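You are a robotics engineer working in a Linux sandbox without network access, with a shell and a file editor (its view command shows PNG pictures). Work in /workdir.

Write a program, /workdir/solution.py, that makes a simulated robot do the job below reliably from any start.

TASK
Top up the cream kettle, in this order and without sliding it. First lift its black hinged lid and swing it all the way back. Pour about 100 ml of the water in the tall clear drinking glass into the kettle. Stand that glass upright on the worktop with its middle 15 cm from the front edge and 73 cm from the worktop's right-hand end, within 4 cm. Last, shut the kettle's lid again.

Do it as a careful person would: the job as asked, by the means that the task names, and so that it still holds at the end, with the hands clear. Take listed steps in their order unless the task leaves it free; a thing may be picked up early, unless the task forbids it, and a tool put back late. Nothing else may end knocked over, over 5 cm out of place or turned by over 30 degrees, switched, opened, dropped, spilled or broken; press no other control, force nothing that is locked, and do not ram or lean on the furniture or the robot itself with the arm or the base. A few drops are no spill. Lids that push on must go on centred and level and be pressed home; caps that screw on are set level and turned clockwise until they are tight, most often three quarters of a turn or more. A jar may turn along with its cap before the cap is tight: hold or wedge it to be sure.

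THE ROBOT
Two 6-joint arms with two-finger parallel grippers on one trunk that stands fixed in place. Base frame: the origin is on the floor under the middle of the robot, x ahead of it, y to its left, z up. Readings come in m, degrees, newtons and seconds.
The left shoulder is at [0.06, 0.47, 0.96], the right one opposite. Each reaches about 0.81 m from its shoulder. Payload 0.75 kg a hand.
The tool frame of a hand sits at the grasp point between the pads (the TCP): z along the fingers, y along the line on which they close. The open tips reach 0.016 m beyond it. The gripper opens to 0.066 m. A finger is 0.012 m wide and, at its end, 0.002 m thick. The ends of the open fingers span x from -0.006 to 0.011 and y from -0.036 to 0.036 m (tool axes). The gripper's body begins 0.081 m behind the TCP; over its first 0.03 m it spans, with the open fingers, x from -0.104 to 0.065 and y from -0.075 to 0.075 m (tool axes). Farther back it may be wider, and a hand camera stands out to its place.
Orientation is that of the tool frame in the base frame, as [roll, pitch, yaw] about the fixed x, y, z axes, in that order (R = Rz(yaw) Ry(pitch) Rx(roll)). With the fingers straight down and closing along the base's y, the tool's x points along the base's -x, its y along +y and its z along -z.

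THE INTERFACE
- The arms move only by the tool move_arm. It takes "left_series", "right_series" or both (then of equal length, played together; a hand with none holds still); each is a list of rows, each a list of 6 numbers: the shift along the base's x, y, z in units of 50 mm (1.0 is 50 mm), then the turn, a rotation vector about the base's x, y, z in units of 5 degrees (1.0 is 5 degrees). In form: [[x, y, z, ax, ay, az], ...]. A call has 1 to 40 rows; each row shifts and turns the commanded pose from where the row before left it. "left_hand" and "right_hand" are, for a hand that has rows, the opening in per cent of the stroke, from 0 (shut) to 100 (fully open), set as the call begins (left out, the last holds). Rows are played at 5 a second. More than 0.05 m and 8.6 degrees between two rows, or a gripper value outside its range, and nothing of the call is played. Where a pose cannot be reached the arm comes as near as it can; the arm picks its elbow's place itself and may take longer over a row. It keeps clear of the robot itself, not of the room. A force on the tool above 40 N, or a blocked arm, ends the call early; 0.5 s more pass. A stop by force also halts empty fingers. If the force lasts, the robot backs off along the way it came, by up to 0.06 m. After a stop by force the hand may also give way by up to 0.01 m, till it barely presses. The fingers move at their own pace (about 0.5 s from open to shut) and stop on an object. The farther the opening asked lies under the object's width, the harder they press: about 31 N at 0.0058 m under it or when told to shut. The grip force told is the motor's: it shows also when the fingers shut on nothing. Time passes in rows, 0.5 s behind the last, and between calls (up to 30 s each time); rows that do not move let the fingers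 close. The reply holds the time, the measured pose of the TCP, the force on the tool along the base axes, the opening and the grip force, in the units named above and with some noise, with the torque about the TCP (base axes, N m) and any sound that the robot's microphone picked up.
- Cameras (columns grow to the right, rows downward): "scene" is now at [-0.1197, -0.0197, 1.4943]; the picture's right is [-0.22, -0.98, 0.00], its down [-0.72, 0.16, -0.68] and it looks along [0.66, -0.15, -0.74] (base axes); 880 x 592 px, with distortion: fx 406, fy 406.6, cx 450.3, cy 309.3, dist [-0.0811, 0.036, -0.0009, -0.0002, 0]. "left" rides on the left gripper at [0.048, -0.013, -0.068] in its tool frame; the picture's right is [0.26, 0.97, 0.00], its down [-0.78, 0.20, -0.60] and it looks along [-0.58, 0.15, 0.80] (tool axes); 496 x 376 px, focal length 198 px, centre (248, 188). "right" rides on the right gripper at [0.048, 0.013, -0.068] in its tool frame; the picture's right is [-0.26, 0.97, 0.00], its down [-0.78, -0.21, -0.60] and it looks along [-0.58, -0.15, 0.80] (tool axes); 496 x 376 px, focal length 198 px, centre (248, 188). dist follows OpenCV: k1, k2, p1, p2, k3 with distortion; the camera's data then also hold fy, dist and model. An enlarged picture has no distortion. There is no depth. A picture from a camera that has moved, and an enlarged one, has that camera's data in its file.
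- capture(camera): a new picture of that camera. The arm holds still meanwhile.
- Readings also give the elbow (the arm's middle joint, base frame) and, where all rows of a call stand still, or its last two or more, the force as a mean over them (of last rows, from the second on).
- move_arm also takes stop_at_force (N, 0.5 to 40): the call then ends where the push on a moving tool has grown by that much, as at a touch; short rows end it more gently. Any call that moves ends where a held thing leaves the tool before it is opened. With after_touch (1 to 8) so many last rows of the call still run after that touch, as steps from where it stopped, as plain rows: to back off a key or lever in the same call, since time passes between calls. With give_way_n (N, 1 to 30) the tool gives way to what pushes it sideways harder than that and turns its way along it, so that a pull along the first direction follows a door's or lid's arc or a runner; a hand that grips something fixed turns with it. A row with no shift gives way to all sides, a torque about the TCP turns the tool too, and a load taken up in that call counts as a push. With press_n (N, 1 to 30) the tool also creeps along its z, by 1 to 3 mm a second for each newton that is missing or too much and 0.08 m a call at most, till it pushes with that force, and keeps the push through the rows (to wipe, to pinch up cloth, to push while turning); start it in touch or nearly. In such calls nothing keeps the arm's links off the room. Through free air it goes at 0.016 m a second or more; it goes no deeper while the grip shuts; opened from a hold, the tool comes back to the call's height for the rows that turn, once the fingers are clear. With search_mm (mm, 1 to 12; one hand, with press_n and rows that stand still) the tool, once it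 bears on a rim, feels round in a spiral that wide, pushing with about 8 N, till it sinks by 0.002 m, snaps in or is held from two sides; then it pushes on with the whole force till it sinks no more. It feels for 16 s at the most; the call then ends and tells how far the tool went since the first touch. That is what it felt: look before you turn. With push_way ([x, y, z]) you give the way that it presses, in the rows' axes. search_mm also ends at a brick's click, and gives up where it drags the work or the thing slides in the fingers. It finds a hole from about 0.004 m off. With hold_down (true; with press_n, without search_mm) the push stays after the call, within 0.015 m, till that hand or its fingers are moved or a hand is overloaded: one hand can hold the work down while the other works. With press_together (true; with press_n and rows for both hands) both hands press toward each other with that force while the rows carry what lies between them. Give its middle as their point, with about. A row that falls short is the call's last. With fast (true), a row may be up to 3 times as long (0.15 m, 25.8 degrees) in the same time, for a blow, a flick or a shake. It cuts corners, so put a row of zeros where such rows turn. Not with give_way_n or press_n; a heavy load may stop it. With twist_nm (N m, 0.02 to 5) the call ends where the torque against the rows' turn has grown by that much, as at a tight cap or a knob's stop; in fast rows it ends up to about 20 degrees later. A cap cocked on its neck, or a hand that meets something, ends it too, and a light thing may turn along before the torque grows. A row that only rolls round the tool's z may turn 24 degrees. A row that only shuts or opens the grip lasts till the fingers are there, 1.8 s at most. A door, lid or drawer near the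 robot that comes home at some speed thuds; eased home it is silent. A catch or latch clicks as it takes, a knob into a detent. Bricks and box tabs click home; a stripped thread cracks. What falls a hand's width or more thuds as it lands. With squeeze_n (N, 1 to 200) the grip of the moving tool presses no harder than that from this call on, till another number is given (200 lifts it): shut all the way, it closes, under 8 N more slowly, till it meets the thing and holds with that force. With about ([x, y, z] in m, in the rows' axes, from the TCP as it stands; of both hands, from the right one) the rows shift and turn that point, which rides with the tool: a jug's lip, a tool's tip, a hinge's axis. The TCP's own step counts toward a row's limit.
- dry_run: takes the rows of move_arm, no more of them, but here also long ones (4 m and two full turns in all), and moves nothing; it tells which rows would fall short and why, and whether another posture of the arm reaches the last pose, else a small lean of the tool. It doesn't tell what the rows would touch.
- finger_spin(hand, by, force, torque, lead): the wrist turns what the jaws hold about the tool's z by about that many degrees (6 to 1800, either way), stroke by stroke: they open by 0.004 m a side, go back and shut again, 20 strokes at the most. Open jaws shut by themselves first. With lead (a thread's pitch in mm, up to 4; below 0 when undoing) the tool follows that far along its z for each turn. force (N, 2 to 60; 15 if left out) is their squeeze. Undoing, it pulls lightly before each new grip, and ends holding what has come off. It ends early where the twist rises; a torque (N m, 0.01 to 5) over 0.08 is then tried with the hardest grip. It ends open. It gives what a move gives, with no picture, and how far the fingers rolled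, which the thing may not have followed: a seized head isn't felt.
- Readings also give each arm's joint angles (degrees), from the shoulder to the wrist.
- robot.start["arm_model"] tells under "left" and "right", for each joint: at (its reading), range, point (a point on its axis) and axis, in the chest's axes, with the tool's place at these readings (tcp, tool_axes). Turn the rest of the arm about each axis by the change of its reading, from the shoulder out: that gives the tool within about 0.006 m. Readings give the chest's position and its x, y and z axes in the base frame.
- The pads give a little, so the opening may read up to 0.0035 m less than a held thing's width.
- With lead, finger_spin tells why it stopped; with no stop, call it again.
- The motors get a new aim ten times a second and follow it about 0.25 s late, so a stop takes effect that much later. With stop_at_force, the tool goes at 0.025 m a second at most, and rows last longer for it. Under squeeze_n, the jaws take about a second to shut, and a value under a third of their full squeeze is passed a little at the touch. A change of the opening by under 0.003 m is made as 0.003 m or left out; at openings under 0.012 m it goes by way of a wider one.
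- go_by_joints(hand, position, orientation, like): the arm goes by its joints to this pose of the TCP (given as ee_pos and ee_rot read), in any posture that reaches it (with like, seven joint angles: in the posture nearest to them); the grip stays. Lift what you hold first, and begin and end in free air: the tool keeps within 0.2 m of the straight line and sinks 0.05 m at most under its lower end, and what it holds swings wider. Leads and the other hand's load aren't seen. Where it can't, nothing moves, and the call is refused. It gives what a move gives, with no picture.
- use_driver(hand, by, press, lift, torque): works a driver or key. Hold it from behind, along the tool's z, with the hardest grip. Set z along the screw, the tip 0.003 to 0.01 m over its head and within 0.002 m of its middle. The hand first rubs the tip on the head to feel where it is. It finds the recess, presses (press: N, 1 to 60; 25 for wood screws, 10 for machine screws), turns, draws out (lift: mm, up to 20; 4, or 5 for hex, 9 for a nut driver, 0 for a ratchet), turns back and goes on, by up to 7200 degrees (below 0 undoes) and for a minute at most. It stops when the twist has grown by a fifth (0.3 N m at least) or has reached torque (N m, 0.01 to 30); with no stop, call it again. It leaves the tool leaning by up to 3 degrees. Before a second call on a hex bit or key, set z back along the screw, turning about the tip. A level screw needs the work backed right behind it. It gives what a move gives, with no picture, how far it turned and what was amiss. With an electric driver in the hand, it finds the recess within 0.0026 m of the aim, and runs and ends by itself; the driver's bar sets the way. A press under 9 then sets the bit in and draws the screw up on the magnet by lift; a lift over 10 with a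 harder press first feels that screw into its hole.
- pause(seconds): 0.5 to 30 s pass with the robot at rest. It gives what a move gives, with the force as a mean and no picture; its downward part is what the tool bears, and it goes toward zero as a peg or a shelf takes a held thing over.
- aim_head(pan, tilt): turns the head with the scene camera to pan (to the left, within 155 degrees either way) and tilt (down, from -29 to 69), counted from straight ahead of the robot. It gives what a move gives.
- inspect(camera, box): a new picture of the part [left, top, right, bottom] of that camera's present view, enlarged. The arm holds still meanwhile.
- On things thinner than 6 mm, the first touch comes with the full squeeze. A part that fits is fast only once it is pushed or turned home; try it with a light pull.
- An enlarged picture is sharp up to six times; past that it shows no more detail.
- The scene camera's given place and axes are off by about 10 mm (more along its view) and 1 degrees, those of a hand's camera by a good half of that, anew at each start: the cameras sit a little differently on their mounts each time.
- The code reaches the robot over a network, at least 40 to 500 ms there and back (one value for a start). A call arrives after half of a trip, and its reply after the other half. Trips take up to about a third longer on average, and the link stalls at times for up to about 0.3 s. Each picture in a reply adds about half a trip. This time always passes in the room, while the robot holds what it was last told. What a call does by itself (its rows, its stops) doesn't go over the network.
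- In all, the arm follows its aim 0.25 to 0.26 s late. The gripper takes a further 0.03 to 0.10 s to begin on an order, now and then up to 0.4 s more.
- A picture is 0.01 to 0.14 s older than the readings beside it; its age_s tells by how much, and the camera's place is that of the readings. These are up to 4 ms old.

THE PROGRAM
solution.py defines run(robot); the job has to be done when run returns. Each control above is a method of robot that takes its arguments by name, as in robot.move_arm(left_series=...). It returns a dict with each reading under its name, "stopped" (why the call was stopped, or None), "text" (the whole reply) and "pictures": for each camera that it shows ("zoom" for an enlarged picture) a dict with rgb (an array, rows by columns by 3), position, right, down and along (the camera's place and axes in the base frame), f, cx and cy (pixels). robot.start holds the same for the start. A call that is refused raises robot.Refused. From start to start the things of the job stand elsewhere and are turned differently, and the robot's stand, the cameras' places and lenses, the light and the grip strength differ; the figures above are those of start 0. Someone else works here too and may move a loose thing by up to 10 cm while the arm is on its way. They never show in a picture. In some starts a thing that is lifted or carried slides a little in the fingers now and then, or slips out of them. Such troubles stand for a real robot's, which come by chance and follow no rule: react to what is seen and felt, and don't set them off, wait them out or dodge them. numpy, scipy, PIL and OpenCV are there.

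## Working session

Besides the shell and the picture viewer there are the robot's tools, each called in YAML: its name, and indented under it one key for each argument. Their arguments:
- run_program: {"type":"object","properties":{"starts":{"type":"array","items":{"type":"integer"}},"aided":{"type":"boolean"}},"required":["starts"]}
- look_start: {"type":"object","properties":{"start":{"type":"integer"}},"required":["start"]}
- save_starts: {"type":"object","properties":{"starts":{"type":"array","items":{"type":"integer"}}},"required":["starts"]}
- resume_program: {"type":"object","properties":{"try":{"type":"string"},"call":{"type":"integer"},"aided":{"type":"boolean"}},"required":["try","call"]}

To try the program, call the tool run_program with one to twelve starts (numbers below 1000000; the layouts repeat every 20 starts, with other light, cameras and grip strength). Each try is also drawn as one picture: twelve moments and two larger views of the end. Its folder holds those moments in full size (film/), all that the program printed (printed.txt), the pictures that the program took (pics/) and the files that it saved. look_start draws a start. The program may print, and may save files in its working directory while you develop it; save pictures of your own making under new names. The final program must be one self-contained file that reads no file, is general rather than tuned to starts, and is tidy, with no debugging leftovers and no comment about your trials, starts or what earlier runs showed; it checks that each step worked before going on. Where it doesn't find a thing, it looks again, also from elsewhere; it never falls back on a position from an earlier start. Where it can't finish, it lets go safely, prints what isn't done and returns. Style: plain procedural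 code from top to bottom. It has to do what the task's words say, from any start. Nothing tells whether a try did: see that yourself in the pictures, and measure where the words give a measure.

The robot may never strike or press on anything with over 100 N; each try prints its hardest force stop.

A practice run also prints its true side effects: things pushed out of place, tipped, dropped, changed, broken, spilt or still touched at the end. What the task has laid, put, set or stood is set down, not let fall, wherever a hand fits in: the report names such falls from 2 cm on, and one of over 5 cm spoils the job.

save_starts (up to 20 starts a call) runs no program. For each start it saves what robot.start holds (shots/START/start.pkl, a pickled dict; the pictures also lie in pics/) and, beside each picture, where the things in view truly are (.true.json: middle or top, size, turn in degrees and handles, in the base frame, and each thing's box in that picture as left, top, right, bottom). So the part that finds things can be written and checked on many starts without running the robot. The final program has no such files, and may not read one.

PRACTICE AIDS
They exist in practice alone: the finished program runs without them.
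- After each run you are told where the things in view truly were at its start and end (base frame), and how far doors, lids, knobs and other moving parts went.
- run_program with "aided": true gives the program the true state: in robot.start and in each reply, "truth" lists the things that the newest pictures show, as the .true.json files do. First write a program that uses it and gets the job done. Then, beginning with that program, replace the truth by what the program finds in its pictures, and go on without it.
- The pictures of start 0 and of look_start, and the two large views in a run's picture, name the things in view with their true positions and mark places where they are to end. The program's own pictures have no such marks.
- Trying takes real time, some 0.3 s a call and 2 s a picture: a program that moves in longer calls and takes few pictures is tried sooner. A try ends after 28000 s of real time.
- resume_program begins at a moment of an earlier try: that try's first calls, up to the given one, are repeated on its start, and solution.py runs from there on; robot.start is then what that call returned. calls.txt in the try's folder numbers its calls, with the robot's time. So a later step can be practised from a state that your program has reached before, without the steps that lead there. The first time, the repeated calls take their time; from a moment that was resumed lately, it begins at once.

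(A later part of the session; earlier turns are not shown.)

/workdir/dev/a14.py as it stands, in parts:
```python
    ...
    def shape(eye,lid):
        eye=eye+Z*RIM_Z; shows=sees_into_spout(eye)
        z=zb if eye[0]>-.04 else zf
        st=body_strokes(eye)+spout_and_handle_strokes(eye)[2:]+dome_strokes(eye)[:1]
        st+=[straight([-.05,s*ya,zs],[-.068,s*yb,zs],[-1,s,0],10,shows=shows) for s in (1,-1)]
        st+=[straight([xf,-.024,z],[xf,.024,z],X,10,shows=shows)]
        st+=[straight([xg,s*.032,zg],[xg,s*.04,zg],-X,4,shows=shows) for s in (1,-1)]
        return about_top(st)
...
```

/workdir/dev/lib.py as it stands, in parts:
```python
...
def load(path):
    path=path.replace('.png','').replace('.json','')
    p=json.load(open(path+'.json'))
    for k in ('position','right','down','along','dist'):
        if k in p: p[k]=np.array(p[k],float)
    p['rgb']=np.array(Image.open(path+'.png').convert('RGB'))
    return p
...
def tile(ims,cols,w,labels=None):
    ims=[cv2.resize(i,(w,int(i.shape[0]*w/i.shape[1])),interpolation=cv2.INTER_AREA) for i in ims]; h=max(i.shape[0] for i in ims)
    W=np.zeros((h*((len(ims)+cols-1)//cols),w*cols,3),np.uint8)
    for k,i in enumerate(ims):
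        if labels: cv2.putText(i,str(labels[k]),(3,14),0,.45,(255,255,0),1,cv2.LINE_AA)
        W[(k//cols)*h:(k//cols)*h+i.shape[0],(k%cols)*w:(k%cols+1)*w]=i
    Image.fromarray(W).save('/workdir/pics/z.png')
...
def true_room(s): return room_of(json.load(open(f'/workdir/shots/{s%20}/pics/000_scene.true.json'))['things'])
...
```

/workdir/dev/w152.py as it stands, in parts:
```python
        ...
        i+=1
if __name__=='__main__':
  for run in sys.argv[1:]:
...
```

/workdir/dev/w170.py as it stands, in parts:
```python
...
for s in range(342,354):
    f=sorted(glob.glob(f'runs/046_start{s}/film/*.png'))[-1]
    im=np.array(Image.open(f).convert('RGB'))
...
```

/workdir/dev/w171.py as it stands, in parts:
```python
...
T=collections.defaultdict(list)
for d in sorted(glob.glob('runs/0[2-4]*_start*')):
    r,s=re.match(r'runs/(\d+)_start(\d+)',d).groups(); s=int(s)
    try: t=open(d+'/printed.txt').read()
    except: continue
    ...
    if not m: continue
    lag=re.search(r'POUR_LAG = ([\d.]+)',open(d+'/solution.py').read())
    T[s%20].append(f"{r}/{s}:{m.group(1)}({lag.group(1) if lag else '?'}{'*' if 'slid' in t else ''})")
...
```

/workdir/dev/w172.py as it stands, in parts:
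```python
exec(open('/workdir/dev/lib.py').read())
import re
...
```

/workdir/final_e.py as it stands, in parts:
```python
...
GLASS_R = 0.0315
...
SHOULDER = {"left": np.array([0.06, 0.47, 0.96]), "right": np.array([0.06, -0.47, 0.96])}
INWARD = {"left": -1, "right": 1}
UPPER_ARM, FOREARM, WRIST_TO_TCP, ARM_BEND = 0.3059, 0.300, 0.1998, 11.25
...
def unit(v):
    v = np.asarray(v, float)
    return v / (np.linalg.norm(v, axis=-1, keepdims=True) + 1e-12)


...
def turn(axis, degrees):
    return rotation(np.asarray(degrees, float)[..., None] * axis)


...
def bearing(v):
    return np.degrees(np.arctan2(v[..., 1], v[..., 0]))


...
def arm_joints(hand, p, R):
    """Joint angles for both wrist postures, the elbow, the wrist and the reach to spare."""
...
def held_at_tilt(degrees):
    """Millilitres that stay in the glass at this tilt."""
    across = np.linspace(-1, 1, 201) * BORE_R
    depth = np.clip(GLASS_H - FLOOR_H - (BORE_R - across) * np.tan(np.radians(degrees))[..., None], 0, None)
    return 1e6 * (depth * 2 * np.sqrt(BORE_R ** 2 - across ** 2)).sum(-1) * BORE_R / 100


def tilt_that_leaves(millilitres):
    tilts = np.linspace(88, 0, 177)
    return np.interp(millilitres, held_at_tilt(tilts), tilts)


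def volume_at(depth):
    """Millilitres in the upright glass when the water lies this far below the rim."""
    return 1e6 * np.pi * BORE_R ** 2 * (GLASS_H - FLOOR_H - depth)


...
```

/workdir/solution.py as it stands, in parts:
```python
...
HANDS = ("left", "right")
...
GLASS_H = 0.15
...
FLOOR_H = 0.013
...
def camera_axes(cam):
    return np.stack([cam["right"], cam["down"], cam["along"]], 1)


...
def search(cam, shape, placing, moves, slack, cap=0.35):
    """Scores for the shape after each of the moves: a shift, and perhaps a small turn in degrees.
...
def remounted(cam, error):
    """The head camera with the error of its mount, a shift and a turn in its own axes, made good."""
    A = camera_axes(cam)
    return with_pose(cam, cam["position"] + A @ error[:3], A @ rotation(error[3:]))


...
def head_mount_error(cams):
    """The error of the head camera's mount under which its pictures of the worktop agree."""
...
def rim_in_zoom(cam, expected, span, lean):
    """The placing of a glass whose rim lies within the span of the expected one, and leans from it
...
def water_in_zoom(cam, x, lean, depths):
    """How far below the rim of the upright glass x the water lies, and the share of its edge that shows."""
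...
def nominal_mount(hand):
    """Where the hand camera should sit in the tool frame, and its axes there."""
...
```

```bash
cd /workdir && cat > dev/w173.py <<'E'
exec(open('/workdir/dev/lib.py').read())
import re
from multiprocessing import Pool
def one(d):
    try:
        t=open(d+'/printed.txt').read()
        calls=[l.split()[3] for l in open(d+'/calls.txt') if l.strip() and l.split()[0].isdigit()]
        if 'pause' not in calls: return None
        pics=[f[:-5] for f in sorted(glob.glob(d+'/pics/*.json')) if '/000_' not in f and 'true' not in f]
        idx=[i for i,c in enumerate(calls) if c in('capture','inspect')]
        if len(idx)!=len(pics): return (d,'mismatch',len(idx),len(pics))
        kind=[p.rsplit('_',1)[1] for p in pics]
        err=head_mount_error([load(p) for p in pics[:3]])
        pause=calls.index('pause')
        # survey rounds: scene zoom scene zoom
        rounds=[k for k in range(len(pics)-3) if kind[k:k+4]==['scene','zoom','scene','zoom']]
        before=[k for k in rounds if idx[k]<pause]; after=[k for k in rounds if idx[k]>pause]
        def level(k):
            z=remounted(load(pics[k+3]),err)
            h,w=z['rgb'].shape[:2]
            ray=z['along']+z['right']*(w/2-z['cx'])/z['f']+z['down']*(h/2-z['cy'])/z['f']
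            rim=z['position']+ray*(1.0-z['position'][2])/ray[2]+Z*.06
            x,a=rim_in_zoom(z,np.r_[rim,0,0,0,0],0.012,0.5)
            x,b=water_in_zoom(z,x,0.5,(0.02,GLASS_H-FLOOR_H))
            return x,a,b
        L0=[level(k) for k in before]; L1=[level(k) for k in after]
        def tool(k):
            c=load(pics[k]); place,axes=nominal_mount(kind[k]); R=camera_axes(c)@axes.T
            return c['position']-R@place,R
        hands=[k for k in range(before[-1]+4,len(pics)) if kind[k] in HANDS and idx[k]<pause]
        nxt=[k for k in range(len(pics)) if kind[k] in HANDS and idx[k]>pause][0]
        lag=float(re.search(r'POUR_LAG = ([\d.]+)',open(d+'/solution.py').read()).group(1))
        return dict(d=d,lag=lag,L0=L0,L1=L1,hand=kind[hands[0]],poses=[tool(k) for k in hands],after=tool(nxt),text=t,
                    pours=calls.count('pause'),next_pause=[idx[k]<([i for i,c in enumerate(calls) if c=='pause']+[9999])[1] for k in after])
    except Exception as e: return (d,repr(e))
if __name__=='__main__':
    ds=[d for d in sorted(glob.glob('runs/0[2-4]*_start*')) if int(d[5:8]) in (22,23,24,25,28,31,32,37,42,44,45,46)]
    with Pool(2) as P: out=P.map(one,ds)
    print([o for o in out if isinstance(o,tuple)])
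    out=[o for o in out if isinstance(o,dict)]
    pickle.dump(out,open('dev/pours.pkl','wb'));print(len(out))
E
time OMP_NUM_THREADS=1 python3 dev/w173.py
```

```text
[]
109
real	0m44.169s
user	1m13.010s
sys	0m4.317s
```

```bash
cd /workdir && cat > dev/w174.py <<'E'
exec(open('/workdir/dev/lib.py').read())
import re
D=pickle.load(open('dev/pours.pkl','rb'))
rows=[]
for o in D:
    s=int(o['d'].split('start')[1])
    if not o['L1'] or not o['next_pause'][0]: continue
    x0=o['L0'][0]; x1=o['L1'][0]
    if min(x0[1],x1[1])<.5 or min(x0[2],x1[2])<.4: print('bad',o['d']); continue
    V0,V1=volume_at(x0[0][6]),volume_at(x1[0][6])
    later=[round(volume_at(l[0][6])) for l,n in zip(o['L1'],o['next_pause']) if n]
    t=tilt_that_leaves(V0-100)+o['lag']
    res=tilt_that_leaves(V1)-t
    p0,R0=o['poses'][3]; p1,R1=o['poses'][-1]
    rows.append((s%20,s,o['d'][5:8],o['hand'],V0,V1,t,res,bearing(R0[:,2]),bearing(p0-SHOULDER[o['hand']]),bearing(R1[:,2]),bearing(p1-SHOULDER[o['hand']]),later,[round(volume_at(l[0][6])) for l in o['L0']]))
for r in sorted(rows): print(*[round(float(v),1) if isinstance(v,(float,np.floating)) else v for v in r])
A=np.array([(r[4],r[6],r[7]) for r in rows]); print(A.mean(0),A.std(0),np.corrcoef(A.T))
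for t in (74,76,78,80,82,84): print(t,held_at_tilt(np.array(t)),held_at_tilt(np.array(t-.5))-held_at_tilt(np.array(t+.5)))
E
python3 dev/w174.py
```

```text
bad runs/023_start99
0 100 023 right 191.1 90.6 77.0 -0.5 67.3 30.4 76.2 63.6 [91, 91, 91] [191, 191]
0 120 028 right 155.6 47.3 81.5 0.0 84.7 41.4 74.3 59.7 [47, 48, 48] [156, 156, 155]
0 320 042 right 200.9 96.0 76.4 -0.5 67.1 30.6 73.4 56.4 [96, 97, 95, 96, 95] [201, 201]
0 320 044 right 201.4 98.5 76.3 -0.7 67.4 30.7 104.2 52.8 [98, 97, 98, 98, 96, 97] [201, 201]
0 340 045 right 175.1 71.9 79.2 -0.6 67.0 30.7 101.5 53.1 [72, 70, 72, 72] [175, 175]
1 101 023 left 175.7 81.0 78.7 -1.2 -96.4 -57.6 -90.1 -61.8 [81, 81] [176, 176, 175]
1 121 028 left 164.0 59.9 80.4 -0.5 -96.4 -58.0 -80.3 -57.5 [60, 60] [164, 164, 163]
1 321 042 left 193.3 86.8 77.2 -0.3 -96.5 -57.9 -79.0 -63.3 [87, 87] [193, 193, 192]
1 341 045 left 193.0 98.6 77.2 -1.6 -95.9 -57.8 -37.3 -45.5 [99, 98] [193, 193, 192]
2 102 024 right 164.3 78.2 80.0 -2.2 60.6 21.1 70.7 58.8 [78, 76, 76] [164, 164]
2 122 028 right 160.9 59.6 80.8 -0.8 60.4 21.2 85.3 62.4 [60, 56, 56] [161, 161]
2 322 042 right 196.9 106.2 76.8 -2.0 60.0 21.3 78.2 63.2 [106, 106, 106] [197, 197]
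2 342 046 right 187.5 88.3 77.8 -1.1 60.5 20.9 93.4 61.0 [88, 88, 88] [187, 187]
3 83 044 right 168.1 86.4 80.0 -3.1 52.4 15.2 55.0 35.8 [86] [168, 168]
3 103 023 right 201.4 119.8 75.9 -2.5 52.3 15.0 83.5 32.8 [120] [201, 201]
3 123 028 left 160.5 72.3 80.9 -2.4 -104.3 -44.5 -55.9 -42.6 [72, 72] [160, 160, 160, 159]
3 143 031 right 192.2 101.4 77.3 -2.0 52.3 15.1 77.6 32.0 [101, 100, 100, 100] [192, 192]
3 323 042 right 184.9 100.7 78.1 -2.7 52.6 15.2 72.9 32.8 [101, 99, 99, 99] [185, 185]
3 323 044 right 183.9 91.9 78.2 -1.9 52.4 15.2 56.4 36.1 [92, 89, 90, 90] [184, 184]
3 343 046 right 197.9 109.9 76.7 -2.3 51.6 15.8 65.6 36.0 [110, 110, 108, 108] [198, 198]
4 104 024 right 155.4 53.0 81.1 -0.3 80.5 43.7 81.2 69.6 [53, 48, 49, 49] [155, 155]
4 124 028 right 146.1 41.3 82.6 -0.4 81.3 43.3 82.4 73.9 [41, 38, 38, 39] [146, 146]
4 324 042 right 149.1 41.2 82.2 0.0 81.0 43.7 75.3 69.3 [41, 34, 36, 36] [149, 149]
4 344 046 right 197.7 89.4 76.7 -0.1 81.0 43.1 104.0 63.3 [89, 86, 88, 88] [198, 198]
5 105 024 left 178.8 85.1 78.4 -1.3 -89.0 -40.1 -55.6 -40.5 [85, 85] [179, 179, 178, 178]
5 125 028 left 179.2 92.6 78.7 -2.5 -86.1 -50.7 -58.8 -40.7 [93, 92, 92] [179, 179, 178]
5 325 042 left 175.2 75.6 79.2 -1.0 -91.8 -56.0 -58.9 -39.5 [76, 76] [175, 175, 174]
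5 345 046 left 162.6 66.3 80.6 -1.4 -89.1 -54.1 -35.4 -45.2 [66, 66] [163, 163, 160]
6 106 024 right 174.4 92.1 78.9 -2.6 63.6 24.0 81.2 57.5 [92] [174, 174]
6 126 028 right 149.1 64.0 82.3 -2.8 63.9 23.7 74.5 56.7 [64, 60, 60, 60] [149, 149]
6 326 042 right 156.2 55.8 81.4 -1.0 63.8 24.0 76.2 61.1 [56, 54, 54, 54] [156, 156]
6 346 046 right 167.9 61.0 80.0 -0.2 63.8 23.8 89.9 50.6 [61, 61, 61, 60] [168, 168]
7 107 024 right 188.9 92.7 77.2 -1.0 90.0 31.8 93.9 39.8 [93, 89, 89, 90] [189, 189, 189]
7 127 028 right 193.2 85.4 77.2 -0.2 68.5 32.1 90.1 39.9 [85, 83, 84, 84] [193, 193]
7 147 031 right 198.8 91.0 76.6 -0.2 69.4 32.3 63.1 37.3 [91, 89, 89, 89] [199, 199]
7 327 042 right 146.9 58.2 82.5 -2.4 70.4 36.1 91.1 69.5 [58, 55, 54, 54] [147, 147]
7 347 046 right 176.1 77.7 79.1 -1.2 68.9 32.1 46.0 43.8 [78, 73, 75, 75] [176, 176]
8 88 022 right 198.8 101.2 76.7 -1.3 56.3 15.0 82.8 57.1 [101, 104, 104, 101, 101] [199, 199]
8 88 044 right 198.8 104.2 76.6 -1.6 56.0 14.9 91.1 52.3 [104, 104, 104, 104] [199, 199]
8 108 024 right 161.2 59.6 80.4 -0.4 55.7 15.1 94.9 58.1 [60, 58, 58] [161, 161]
8 128 028 right 161.0 69.7 80.8 -2.0 56.1 14.9 70.6 59.4 [70, 69, 69] [161, 161]
8 148 037 right 189.9 86.1 77.5 -0.6 56.2 15.0 88.5 56.9 [86, 86, 86] [190, 190]
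8 328 042 right 153.4 56.5 81.7 -1.4 56.0 14.7 87.2 59.3 [56, 53, 54, 53] [153, 153]
8 348 046 right 174.0 103.2 79.3 -4.2 56.3 14.9 93.8 52.5 [103, 105] [174, 174]
9 89 022 right 180.9 84.8 78.6 -1.5 62.9 27.7 80.0 61.1 [85, 81, 81] [181, 181]
9 109 024 right 195.3 119.8 76.6 -3.2 69.3 34.1 78.4 51.4 [120, 251, 285, 108, 250, 253, 115, 250, 254, 250, 288, 281, 207, 250, 279, 205, 250, 283, 250] [195, 195, 194]
9 109 044 right 195.7 98.1 76.9 -1.3 63.5 27.9 94.7 56.5 [98, 95, 95] [196, 196]
9 129 028 right 184.4 108.3 78.1 -3.6 63.1 28.0 75.7 68.8 [108] [184, 184]
9 149 037 right 165.2 83.9 80.3 -3.1 62.9 27.4 76.6 64.8 [84] [165, 165]
9 329 042 right 163.9 75.3 80.5 -2.3 62.8 27.6 79.2 70.6 [75, 74, 74] [164, 164]
9 349 046 right 153.0 61.5 81.8 -2.0 62.5 27.6 97.3 56.5 [61, 60, 60] [153, 153]
10 90 022 right 151.6 46.0 82.0 -0.4 66.5 28.7 72.2 35.3 [46, 43, 44] [152, 152]
10 110 025 right 155.4 49.8 81.7 -0.5 66.6 29.7 91.3 36.6 [50, 51, 51] [155, 155]
10 130 031 right 161.6 53.2 80.7 0.0 66.6 28.7 72.0 34.9 [53, 54, 54] [162, 162]
10 150 037 right 151.3 44.9 82.0 -0.2 66.4 28.7 86.9 37.8 [45, 43, 44] [151, 151]
10 330 045 right 150.2 43.0 82.1 -0.1 67.2 28.7 28.0 44.4 [43, 43, 43] [150, 150]
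10 350 046 right 145.4 25.4 82.7 1.7 66.5 28.8 37.7 44.9 [25, 25, 25] [145, 145]
11 91 022 left 147.5 40.2 82.6 -0.2 -91.2 -54.2 -86.4 -35.5 [40, 40] [147, 147, 146]
11 111 025 left 167.7 68.1 80.2 -1.2 -93.3 -56.3 -77.6 -35.5 [68, 68] [168, 168, 167]
11 131 031 left 166.4 69.2 80.2 -1.3 -93.2 -55.7 -79.3 -31.7 [69, 69] [166, 166, 166]
11 151 037 left 184.6 86.5 78.1 -1.2 -92.6 -54.9 -73.2 -30.5 [86, 86] [185, 185, 184]
11 331 045 left 172.6 79.7 79.5 -1.8 -93.0 -55.8 -37.8 -40.2 [80, 80] [173, 173, 171]
11 351 046 left 150.7 47.6 82.0 -0.6 -92.5 -55.1 -40.2 -39.5 [48, 48] [151, 151, 149]
12 92 022 right 195.3 87.3 77.1 -0.2 82.3 20.9 78.8 28.3 [87, 85, 87, 87] [195, 195, 195]
12 112 025 right 163.7 53.8 80.7 -0.0 53.9 13.3 77.1 27.3 [54, 52, 53, 53] [164, 164]
12 132 031 right 164.4 66.2 80.4 -1.2 54.4 13.5 76.7 24.6 [66, 65, 64, 63] [164, 164]
12 152 037 right 184.0 79.8 78.2 -0.5 54.0 13.7 76.1 28.7 [80, 78, 79, 79] [184, 184]
12 332 045 right 181.6 85.9 78.4 -1.5 54.3 13.7 90.4 47.2 [86, 86, 84, 84, 85] [182, 182]
12 352 046 right 147.8 39.4 82.4 0.1 54.6 13.8 55.3 32.5 [39, 38, 38, 38] [148, 148]
13 93 022 left 142.8 26.1 83.1 1.2 -83.7 -44.9 -66.5 -33.0 [26, 27, 27] [143, 143, 142]
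13 113 025 left 146.3 32.2 82.8 0.7 -87.6 -28.0 -66.7 -32.1 [32, 33] [146, 146, 145, 146]
13 133 031 left 142.1 25.4 83.1 1.3 -83.4 -44.8 -63.2 -27.2 [25, 25] [142, 142, 141]
13 133 032 left 142.3 27.2 83.1 1.1 -83.9 -45.2 -71.5 -31.9 [27, 27] [142, 142, 141]
13 153 037 left 196.2 79.2 76.9 0.9 -84.0 -45.7 -70.8 -30.3 [79, 79] [196, 196, 195]
13 333 045 left 152.6 39.6 81.8 0.7 -83.8 -44.9 -38.4 -37.5 [40, 40] [153, 153, 152]
13 353 046 left 184.1 75.6 78.2 -0.1 -83.9 -45.4 -41.2 -37.4 [76, 75] [184, 184, 183]
14 94 022 right 200.6 94.2 76.5 -0.4 58.5 22.0 64.9 29.6 [94, 93, 93] [201, 201]
14 114 025 right 176.4 69.5 79.2 -0.4 58.7 22.8 88.5 50.8 [70, 73, 70, 70] [176, 177]
14 134 031 right 164.2 55.1 80.4 0.1 58.5 22.9 86.0 59.7 [55, 57, 57] [164, 164]
14 154 037 right 196.8 94.7 76.8 -0.8 58.9 22.0 61.5 33.2 [95, 95, 95, 96, 96] [197, 197]
14 334 045 right 153.1 56.2 81.7 -1.4 58.8 22.2 109.0 51.6 [56, 56, 56] [153, 153]
15 95 022 right 190.1 81.9 77.6 -0.2 70.8 31.2 55.7 26.0 [82, 83, 83] [190, 190]
15 115 025 right 173.5 72.1 79.6 -1.0 70.6 31.2 51.2 26.5 [72, 71, 71] [173, 174]
15 135 031 right 186.8 72.8 77.9 0.6 70.6 31.1 58.5 25.0 [73, 72, 71, 72] [187, 187]
15 135 032 right 187.1 73.8 77.8 0.5 70.4 30.9 58.6 24.9 [74, 74, 73] [187, 187]
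15 155 037 right 162.2 54.8 80.7 -0.1 70.6 31.1 56.7 26.0 [55, 54, 54] [162, 162]
15 335 045 right 199.4 99.3 76.5 -1.0 70.6 30.9 29.5 35.8 [99, 100, 100] [199, 199]
16 96 023 left 189.5 88.4 77.2 -0.5 -82.2 -44.8 -48.9 -34.9 [88, 89] [189, 189, 188]
16 116 025 left 182.5 90.4 78.5 -2.1 -81.3 -44.8 -49.1 -28.5 [90, 91] [183, 183, 182]
16 136 031 left 195.7 101.5 76.9 -1.6 -81.5 -44.3 -50.0 -32.9 [102, 102] [196, 196, 195]
16 156 037 left 165.8 72.7 80.2 -1.8 -103.5 -44.5 -49.3 -28.1 [73, 73] [166, 166, 165, 165]
16 336 045 left 193.5 85.6 77.2 -0.1 -81.5 -44.6 -27.7 -36.6 [86, 86] [193, 193, 193]
17 97 023 right 168.7 73.7 79.5 -1.2 67.1 27.8 48.3 21.4 [74, 73, 74, 74] [169, 169]
17 117 025 right 181.3 78.5 78.7 -0.9 43.5 25.2 44.3 24.1 [79, 78, 77] [181, 181, 181, 181]
17 137 031 right 186.6 80.3 77.9 -0.3 67.0 27.9 43.0 19.1 [80, 78, 79] [187, 187]
17 157 037 right 149.6 51.8 82.2 -1.3 67.2 27.7 47.1 19.5 [52, 52, 52] [150, 150]
17 337 045 right 156.5 51.5 81.3 -0.4 67.0 27.7 18.2 30.4 [51, 51, 51] [156, 156]
18 98 023 right 164.7 66.9 80.0 -0.9 73.3 34.3 88.2 65.4 [67, 69, 70] [165, 165]
18 118 028 right 190.0 109.5 77.5 -3.1 73.6 34.4 78.8 64.7 [110] [190, 190]
18 138 031 right 181.6 76.6 78.4 -0.4 74.1 34.2 75.4 64.5 [77, 78, 78] [182, 181]
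18 158 037 right 181.6 79.7 78.5 -0.8 73.2 34.0 79.6 64.6 [80, 81, 81] [182, 182]
18 338 045 right 151.7 39.9 81.9 0.5 93.1 46.1 103.5 61.6 [40, 36, 36] [152, 152, 151]
19 99 024 right 164.0 65.0 80.0 -0.7 -16.7 25.9 15.1 63.4 [65, 65, 65] [164, 164]
19 119 028 right 168.0 55.7 80.0 0.5 -17.1 25.9 19.5 65.2 [56, 54, 54] [168, 168]
19 139 031 right 164.0 50.9 80.5 0.6 -16.3 25.8 19.7 63.4 [51, 51, 52, 53] [164, 164]
19 139 044 left 164.3 64.9 80.4 -1.1 -84.2 -44.2 -35.0 -43.8 [65, 65] [164, 164, 163]
19 159 037 left 162.1 62.9 80.7 -1.1 -65.3 -46.0 -63.6 -33.8 [63, 63] [162, 162, 162, 161]
19 339 045 left 193.0 94.4 77.2 -1.2 -85.4 -44.5 -39.1 -43.7 [94, 95] [193, 193, 192]
[173.2649  79.4087  -0.9373] [17.5561  2.0257  1.0948] [[ 1.     -0.9966 -0.2406]
 [-0.9966  1.      0.2585]
 [-0.2406  0.2585  1.    ]]
74 113.73566294151208 9.533852553592894
76 94.88374018597155 9.29018102957717
78 76.66126289310489 8.910365608265067
80 59.327983236205284 8.398474767535
82 43.16358319297329 7.7384342382519975
84 28.49295183417255 6.899044256429601
```

```bash
cd /workdir && cat > dev/w175.py <<'E'
exec(open('/workdir/dev/lib.py').read())
ims=[];lab=[]
for s in range(342,354):
    d=f'runs/046_start{s}'
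    calls=[l.split()[3] for l in open(d+'/calls.txt') if l.strip() and l.split()[0].isdigit()]
    pics=[f[:-5] for f in sorted(glob.glob(d+'/pics/*.json')) if '/000_' not in f and 'true' not in f]
    idx=[i for i,c in enumerate(calls) if c in('capture','inspect')]
    k=max(k for k in range(len(idx)) if idx[k]<calls.index('pause'))
    ims.append(np.clip(255*(load(pics[k])['rgb']/255)**0.75,0,255).astype(np.uint8));lab.append(s)
tile(ims,4,496,lab)
E
python3 dev/w175.py
```

```text
(no output)
```

View /workdir/pics/z.png

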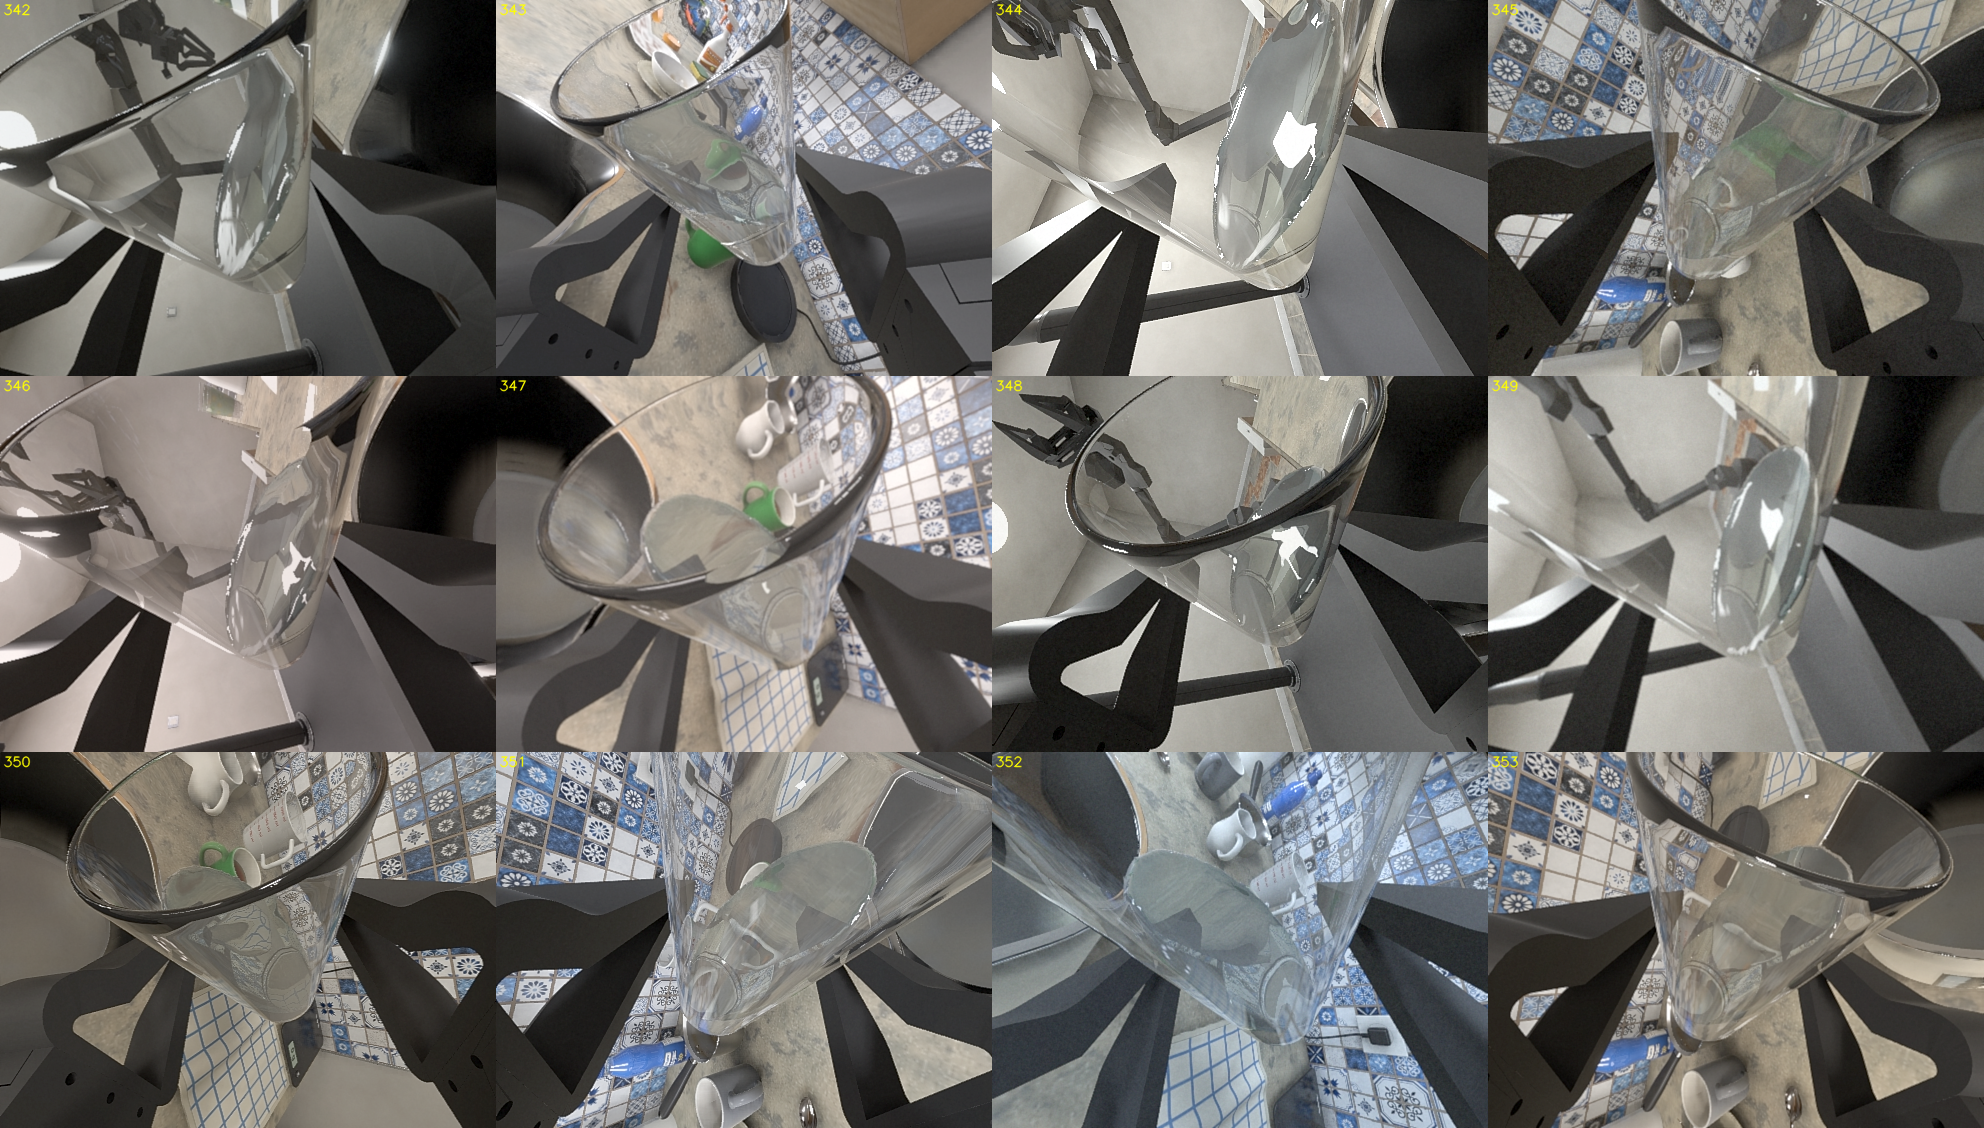

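```bash
cd /workdir && cat > dev/w176.py <<'E'
exec(open('/workdir/dev/lib.py').read())
import re
D=pickle.load(open('dev/pours.pkl','rb'))
def axes_points(hand,q):
    side=INWARD[hand]
    swing=turn(Z,side*q[0]); fore=swing@turn(Y,q[1]+q[2]); A4=fore@turn(Z,side*q[3]); A5=A4@turn(Y,q[4])
    elbow=SHOULDER[hand]+swing@turn(Y,q[1]+ARM_BEND)@Z*UPPER_ARM; wrist=elbow+fore[:,2]*FOREARM
    return np.array([Z*side,swing[:,1],swing[:,1],fore[:,2]*side,A4[:,1],A5[:,2]*side]),np.array([SHOULDER[hand],SHOULDER[hand],elbow,wrist,wrist,wrist])
rows=[]
for o in D:
    s=int(o['d'].split('start')[1]); run=int(o['d'][5:8])
    if not o['L1'] or not o['next_pause'][0] or s==99 or (s==109 and run==24): continue
    x0=o['L0'][0]; x1=o['L1'][0]
    V0=volume_at(x0[0][6]); V1=np.median([volume_at(l[0][6]) for l,n in zip(o['L1'],o['next_pause']) if n][:3])
    t=tilt_that_leaves(V0-100)+o['lag']
    p0,R0=o['poses'][3]; p1,R1=o['poses'][-1]
    up=R0.T@Z
    exact=True
    log=open(o['d']+'/log.txt').read() if os.path.exists(o['d']+'/log.txt') else ''
    reached=t
    m=re.search(r'tilt ([\d.]+) reached ([\d.]+)',log)
    if m: reached=float(m.group(2))
    if run>=44:
        axis=unit(np.cross(Z,R1@up)); now=np.degrees(np.arccos((R1@up)[2]))
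    else:
        m=re.search(r'pour plan 0 \[(.*)\]',log)
        now=0
        if m:
            opt=np.array(m.group(1).split(),float); axis=turn(Z,opt[0]+opt[2])[:,0]*np.sign(opt[1])
        else:
            exact=False; K=true_room(s)['kettle']; a=turn(Z,bearing(R1[:,2]))[:,0]
            axis=a*np.sign(np.cross(Z,K-p1)@a)
    R2=turn(axis,t-now)@R1
    K=true_room(s)['kettle']
    fw=np.cross(Z,axis)
    lip=K+Z*.26
    p2=lip-R2@up*.06+turn(axis,t)@fw*GLASS_R
    rows.append(dict(s=s,run=run,hand=o['hand'],V0=V0,V1=V1,t=t,reached=reached,res=tilt_that_leaves(V1)-reached,p0=p0,R0=R0,p2=p2,R2=R2,axis=axis,up=up,exact=exact,R1=R1,p1=p1))
for r in rows:
    q0=arm_joints(r['hand'],r['p0'],r['R0'])[0]; q2=arm_joints(r['hand'],r['p2'],r['R2'])[0]
    r['q0']=q0[1];r['q2']=q2[1]
    r['ax0'],r['pt0']=axes_points(r['hand'],q0[1]); r['ax2'],r['pt2']=axes_points(r['hand'],q2[1])
    r['side']=np.sign(r['axis']@r['R0'][:,2]) if False else np.sign(r['axis']@r['R2'][:,2])
pickle.dump(rows,open('dev/pours2.pkl','wb'))
for r in sorted(rows,key=lambda r:(r['s']%20,r['s'])):
    print(r['s']%20,r['s'],r['run'],r['hand'][0],int(r['side']),'E' if r['exact'] else ' ',f"t {r['t']:.1f} res {r['res']:5.1f}",r['q0'].round().astype(int),r['q2'].round().astype(int))
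E
python3 dev/w176.py
```

```text
0 100 23 r 1   t 77.0 res  -0.4 [   9    3  125  -87  -53 -124] [ 30   6  94 -91 -65 -21]
0 120 28 r 1   t 81.5 res  -0.1 [  12   -4  135  -94  -64 -126] [ 31   5  94 -88 -64 -18]
0 320 42 r 1   t 76.4 res  -0.5 [  10    3  125  -87  -52 -123] [ 31   5  95 -91 -63 -22]
0 320 44 r 1 E t 76.3 res  -0.3 [  10    4  125  -86  -53 -125] [  27   12   77 -106  -83   -8]
0 340 45 r 1 E t 79.2 res  -0.6 [  10    2  125  -88  -52 -123] [  28   11   82 -102  -78   -8]
1 101 23 l -1   t 78.7 res  -1.5 [  37    8  119  -89  -54 -119] [ 40  26  65 -94 -70  -8]
1 121 28 l -1   t 80.4 res  -0.5 [  38    9  119  -87  -53 -120] [ 42  21  72 -92 -58  -9]
1 321 42 l -1   t 77.2 res  -0.3 [  38    9  119  -87  -54 -120] [ 43  20  74 -93 -56 -12]
1 341 45 l 1 E t 77.2 res  -1.6 [  38    9  119  -88  -53 -120] [ 54  16  69 137 -34 -35]
2 102 24 r 1   t 80.0 res  -1.8 [  -6   -4  135  -90  -60 -127] [ 47  14  82 -88 -42 -15]
2 122 28 r 1   t 80.8 res  -0.4 [  -5   -3  134  -89  -60 -127] [ 41  20  74 -91 -63 -11]
2 322 42 r 1   t 76.8 res  -2.0 [  -6   -5  136  -89  -60 -126] [ 44  17  79 -91 -52 -15]
2 342 46 r 1 E t 77.8 res  -1.1 [  -6   -3  135  -89  -61 -127] [ 44  16  79 -92 -51 -13]
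3 83 44 r -1 E t 80.0 res  -2.2 [  -8   -1  130  -89  -55 -121] [  32   19   76  -84  -21 -175]
3 103 23 r -1   t 75.9 res  -1.4 [  -8   -1  130  -89  -55 -121] [  30   23   68  -98  -32 -158]
3 123 28 l 1   t 80.9 res  -2.4 [  22   21   99 -106  -73 -113] [ 49  29  58 111 -17 -13]
3 143 31 r -1   t 77.3 res  -1.9 [  -8   -1  130  -88  -55 -122] [  30   22   71  -94  -28 -163]
3 323 42 r -1   t 78.1 res  -2.5 [  -8   -1  129  -89  -55 -121] [  32   19   75  -91  -20 -167]
3 323 44 r -1 E t 78.2 res  -1.2 [  -8   -1  129  -89  -54 -120] [  32   19   74  -95  -22 -164]
3 343 46 r -1 E t 76.7 res  -2.3 [  -7    0  131  -86  -53 -125] [  29   26   69  -82  -36 -173]
4 104 24 r 1   t 81.1 res  -0.2 [  20   -2  133  -88  -55 -125] [ 43   4  96 -88 -59 -18]
4 124 28 r 1   t 82.6 res   0.0 [  19   -2  132  -91  -55 -124] [ 42   5  95 -88 -63 -17]
4 324 42 r 1   t 82.2 res   0.7 [  20   -2  132  -89  -55 -124] [ 45   2  99 -85 -52 -19]
4 344 46 r 1 E t 76.7 res   0.0 [  18   -3  133  -89  -56 -124] [  41    6   89 -100  -67  -10]
5 105 24 l 1   t 78.4 res  -1.5 [  23   28   87 -104  -60 -110] [ 53  21  71  97 -21  -1]
5 125 28 l 1   t 78.7 res  -2.4 [  33   11  115  -88  -48 -122] [ 51  21  72  97 -15   0]
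5 325 42 l 1   t 79.2 res  -1.1 [  38    9  118  -89  -48 -121] [ 51  21  72  97 -16   1]
5 345 46 l 1 E t 80.6 res  -1.4 [  37   12  114  -88  -47 -122] [ 53  21  67 122 -25 -27]
6 106 24 r 1   t 78.9 res  -2.3 [   4   10  115  -86  -56 -118] [ 30  14  83 -90 -67 -13]
6 126 28 r 1   t 82.3 res  -2.3 [   4   10  115  -88  -56 -115] [ 32  12  86 -88 -60 -10]
6 326 42 r 1   t 81.4 res  -0.7 [   4   11  115  -87  -56 -116] [ 32  12  85 -89 -61 -10]
6 346 46 r 1 E t 80.0 res  -0.2 [   4   10  115  -87  -57 -117] [ 32  12  84 -93 -61  -7]
7 107 24 r -1   t 77.2 res  -0.8 [   1    2  127 -108  -76 -126] [ 35  -5 106 -83 -37 179]
7 127 28 r -1   t 77.2 res   0.0 [   4   -9  141  -90  -57 -127] [ 36  -6 108 -81 -33 177]
7 147 31 r -1   t 76.6 res   0.1 [   4   -9  140  -92  -57 -125] [ 51 -15 116  58 -12  46]
7 327 42 r 1   t 82.5 res  -2.0 [   9  -10  142  -87  -56 -126] [ 34  -4 105 -90 -77 -17]
7 347 46 r -1 E t 79.1 res  -0.9 [   4   -9  140  -92  -57 -125] [ 53 -13 102 150 -30 -54]
8 88 22 r 1   t 76.7 res  -1.3 [  -9    3  125  -89  -60 -119] [ 29   2  98 -91 -73 -18]
8 88 44 r 1 E t 76.6 res  -1.6 [  -9    3  125  -89  -60 -120] [  31   -1   97 -102  -64   -5]
8 108 24 r 1   t 80.4 res  -0.3 [  -9    4  125  -87  -60 -121] [ 27   7  93 -92 -84 -14]
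8 128 28 r 1   t 80.8 res  -1.9 [  -9    4  125  -87  -61 -122] [ 35  -5 107 -83 -51 -18]
8 148 37 r 1   t 77.5 res  -0.5 [  -9    4  125  -87  -61 -121] [ 28   3  97 -91 -76 -17]
8 328 42 r 1   t 81.7 res  -1.0 [  -9    4  125  -88  -61 -120] [ 28   3  98 -90 -75 -13]
8 348 46 r 1 E t 79.3 res  -4.3 [  -9    4  125  -87  -61 -121] [ 31  -1 100 -93 -65 -11]
9 89 22 r 1   t 78.6 res  -1.2 [  -5  -15  146  -88  -62 -126] [ 33 -11 113 -88 -64 -20]
9 109 44 r 1 E t 76.9 res  -1.0 [  -5  -15  146  -89  -63 -125] [  32  -11  108 -100  -66  -10]
9 129 28 r 1   t 78.1 res  -3.6 [  -5  -16  146  -90  -62 -124] [ 35 -12 115 -87 -59 -24]
9 149 37 r 1   t 80.3 res  -3.1 [  -5  -15  146  -89  -63 -126] [ 34 -12 115 -86 -60 -21]
9 329 42 r 1   t 80.5 res  -2.2 [  -5  -16  146  -90  -62 -125] [ 33 -10 113 -87 -64 -19]
9 349 46 r 1 E t 81.8 res  -1.9 [  -5  -15  146  -88  -62 -126] [  31   -9  106 -100  -70   -6]
10 90 22 r -1   t 82.0 res  -0.8 [  -2  -13  143  -94  -60 -126] [ 46   5  95 -27  -8 125]
10 110 25 r -1   t 81.7 res  -0.7 [  -2  -15  144  -93  -61 -125] [ 38  13  84 -84 -34 178]
10 130 31 r -1   t 80.7 res  -0.1 [  -3  -13  143  -95  -61 -126] [ 45   5  95 -43  -9 139]
10 150 37 r -1   t 82.0 res  -0.0 [  -3  -13  144  -93  -62 -128] [ 39  10  88 -81 -28 174]
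10 330 45 r -1 E t 82.1 res  -0.1 [  -3  -11  143  -92  -63 -129] [ 59   7  77 131 -52 -35]
10 350 46 r -1 E t 82.7 res   1.8 [  -2  -13  142  -95  -60 -125] [ 55   4  85 132 -32 -40]
11 91 22 l 1   t 82.6 res  -0.3 [  31   -1  132  -87  -55 -127] [ 34  13  84 -84 -32 178]
11 111 25 l 1   t 80.2 res  -1.4 [  33   -1  132  -88  -54 -127] [ 37   9  90 -77 -20 174]
11 131 31 l 1   t 80.2 res  -1.3 [  31   -2  133  -89  -56 -126] [ 36  10  88 -80 -24 176]
11 151 37 l 1   t 78.1 res  -1.2 [  31   -2  133  -89  -55 -125] [ 38   7  92 -72 -14 172]
11 331 45 l 1 E t 79.5 res  -1.8 [  32   -2  132  -90  -54 -125] [ 48   5  84 143 -28 -48]
11 351 46 l 1 E t 82.0 res  -0.6 [  31   -1  132  -88  -55 -127] [ 47   5  82 151 -28 -58]
12 92 22 r -1   t 77.1 res  -0.3 [   1   35   76 -104  -76 -103] [  26   15   80  -89  -34 -168]
12 112 25 r -1   t 80.7 res  -0.1 [  -7   12  114  -88  -56 -117] [  26   15   81  -85  -34 -174]
12 132 31 r -1   t 80.4 res  -1.0 [  -7   12  114  -88  -56 -117] [  27   15   82  -85  -33 -173]
12 152 37 r -1   t 78.2 res  -0.4 [  -6   12  114  -87  -56 -118] [  27   15   82  -86  -33 -171]
12 332 45 r 1 E t 78.4 res  -1.4 [  -6   12  114  -88  -56 -117] [ 28  13  81 -98 -66  -5]
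12 352 46 r -1 E t 82.4 res   0.2 [  -6   12  114  -88  -56 -117] [  30   11   79 -131  -25 -133]
13 93 22 l 1   t 83.1 res   1.0 [  17   -7  138  -90  -60 -131] [ 39   9  89 -48  -9 139]
13 113 25 l 1   t 82.8 res   0.6 [   4   18  105 -102  -75 -125] [ 38  10  88 -63 -13 153]
13 133 31 l 1   t 83.1 res   1.3 [  17   -6  138  -88  -61 -133] [ 39   9  90 -41  -9 134]
13 133 32 l 1 E t 83.1 res   1.0 [  17   -6  137  -89  -60 -131] [ 46   9  74 154 -34 -66]
13 153 37 l 1   t 76.9 res   0.8 [  18   -6  137  -90  -60 -132] [ 36  11  86 -79 -16 174]
13 333 45 l 1 E t 81.8 res   0.6 [  17   -6  137  -89  -61 -133] [ 46   9  75 152 -35 -62]
13 353 46 l 1 E t 78.2 res  -0.0 [  18   -5  137  -88  -61 -134] [ 45   9  77 157 -32 -64]
14 94 22 r -1   t 76.5 res  -0.8 [  -2   -3  133  -90  -53 -125] [ 38  11  87 -64  -6 164]
14 114 25 r 1   t 79.2 res  -0.6 [  -1   -4  133  -89  -53 -124] [ 29  23  69 -94 -80 -12]
14 134 31 r 1   t 80.4 res  -0.2 [  -1   -4  134  -89  -53 -125] [ 30  22  71 -93 -78 -12]
14 154 37 r -1   t 76.8 res  -0.8 [  -2   -3  133  -90  -54 -125] [ 39  10  88  -7  -3 107]
14 334 45 r 1 E t 81.7 res  -1.4 [  -2   -4  134  -89  -54 -125] [ 29  25  63 -98 -84  -4]
15 95 22 r -1   t 77.6 res  -0.3 [   9    4  124  -89  -56 -122] [ 39  22  70 137  -2 -34]
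15 115 25 r -1   t 79.6 res  -0.9 [   9    4  125  -88  -57 -123] [41 22 71 94 -9  8]
15 135 31 r -1   t 77.9 res   0.6 [   8    4  125  -88  -57 -123] [  38   23   69 -129   -3 -128]
15 135 32 r -1 E t 77.8 res   0.5 [   8    4  125  -88  -57 -123] [ 42  23  61 150 -27 -49]
15 155 37 r -1   t 80.7 res  -0.1 [   9    4  124  -89  -56 -122] [ 39  22  70 115  -2 -14]
15 335 45 r -1 E t 76.5 res  -1.0 [   9    3  124  -91  -56 -121] [ 44  22  63 134 -28 -31]
16 96 23 l 1   t 77.2 res  -1.4 [  27   12  114  -89  -50 -118] [ 44  27  62 109 -18  -6]
16 116 25 l 1   t 78.5 res  -1.9 [  27   11  116  -87  -50 -121] [ 44  27  62 107 -17  -6]
16 136 31 l 1   t 76.9 res  -1.6 [  26   12  114  -89  -50 -120] [ 43  27  62 111 -16  -9]
16 156 37 l 1   t 80.2 res  -1.8 [  23   21   99 -106  -71 -113] [ 44  27  61 106 -18  -6]
16 336 45 l 1 E t 77.2 res  -0.1 [  26   10  116  -90  -49 -118] [ 46  30  51 136 -35 -37]
17 97 23 r -1   t 79.5 res  -1.1 [   8   10  116  -88  -54 -121] [34 18 77 73 -5 27]
17 117 25 r -1   t 78.7 res  -0.6 [  16   13  111  -68  -28 -124] [ 37  17  77  86 -12  17]
17 137 31 r -1   t 77.9 res  -0.1 [   8    9  116  -89  -54 -121] [ 37  17  78  86 -13  16]
17 157 37 r -1   t 82.2 res  -1.3 [   8   10  116  -88  -55 -121] [35 17 78 70 -7 27]
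17 337 45 r -1 E t 81.3 res  -0.4 [   8   10  117  -87  -55 -121] [ 42  20  61 136 -44 -38]
18 98 23 r 1   t 80.0 res  -0.9 [  10    1  130  -87  -58 -127] [ 40   7  93 -90 -67 -18]
18 118 28 r 1   t 77.5 res  -3.1 [  11    1  129  -90  -57 -125] [ 42   4  96 -89 -59 -22]
18 138 31 r 1   t 78.4 res  -0.6 [  10    1  128  -91  -57 -123] [ 44   3  98 -87 -53 -20]
18 158 37 r 1   t 78.5 res  -0.9 [  10    1  129  -89  -57 -126] [ 42   3  97 -88 -57 -22]
18 338 45 r 1 E t 81.9 res   1.0 [  17   -3  131  -99  -66 -124] [  40    7   86 -102  -68   -2]
19 119 28 r 1   t 80.0 res   0.6 [ 49   6 122  91 -60 120] [ 61  15  81  84 -23 175]
19 139 31 r 1   t 80.5 res   0.5 [ 49   7 123  87 -61 125] [ 62  16  80  84 -27 177]
19 139 44 l 1 E t 80.4 res  -1.5 [  24   11  115  -87  -56 -120] [ 53  19  64 137 -36 -37]
19 159 37 l 1   t 80.7 res  -1.1 [  35    4  124  -62  -33 -128] [46 19 76 27 -2 76]
19 339 45 l 1 E t 77.2 res  -1.2 [  24   10  116  -88  -57 -119] [ 52  19  66 143 -32 -39]
```

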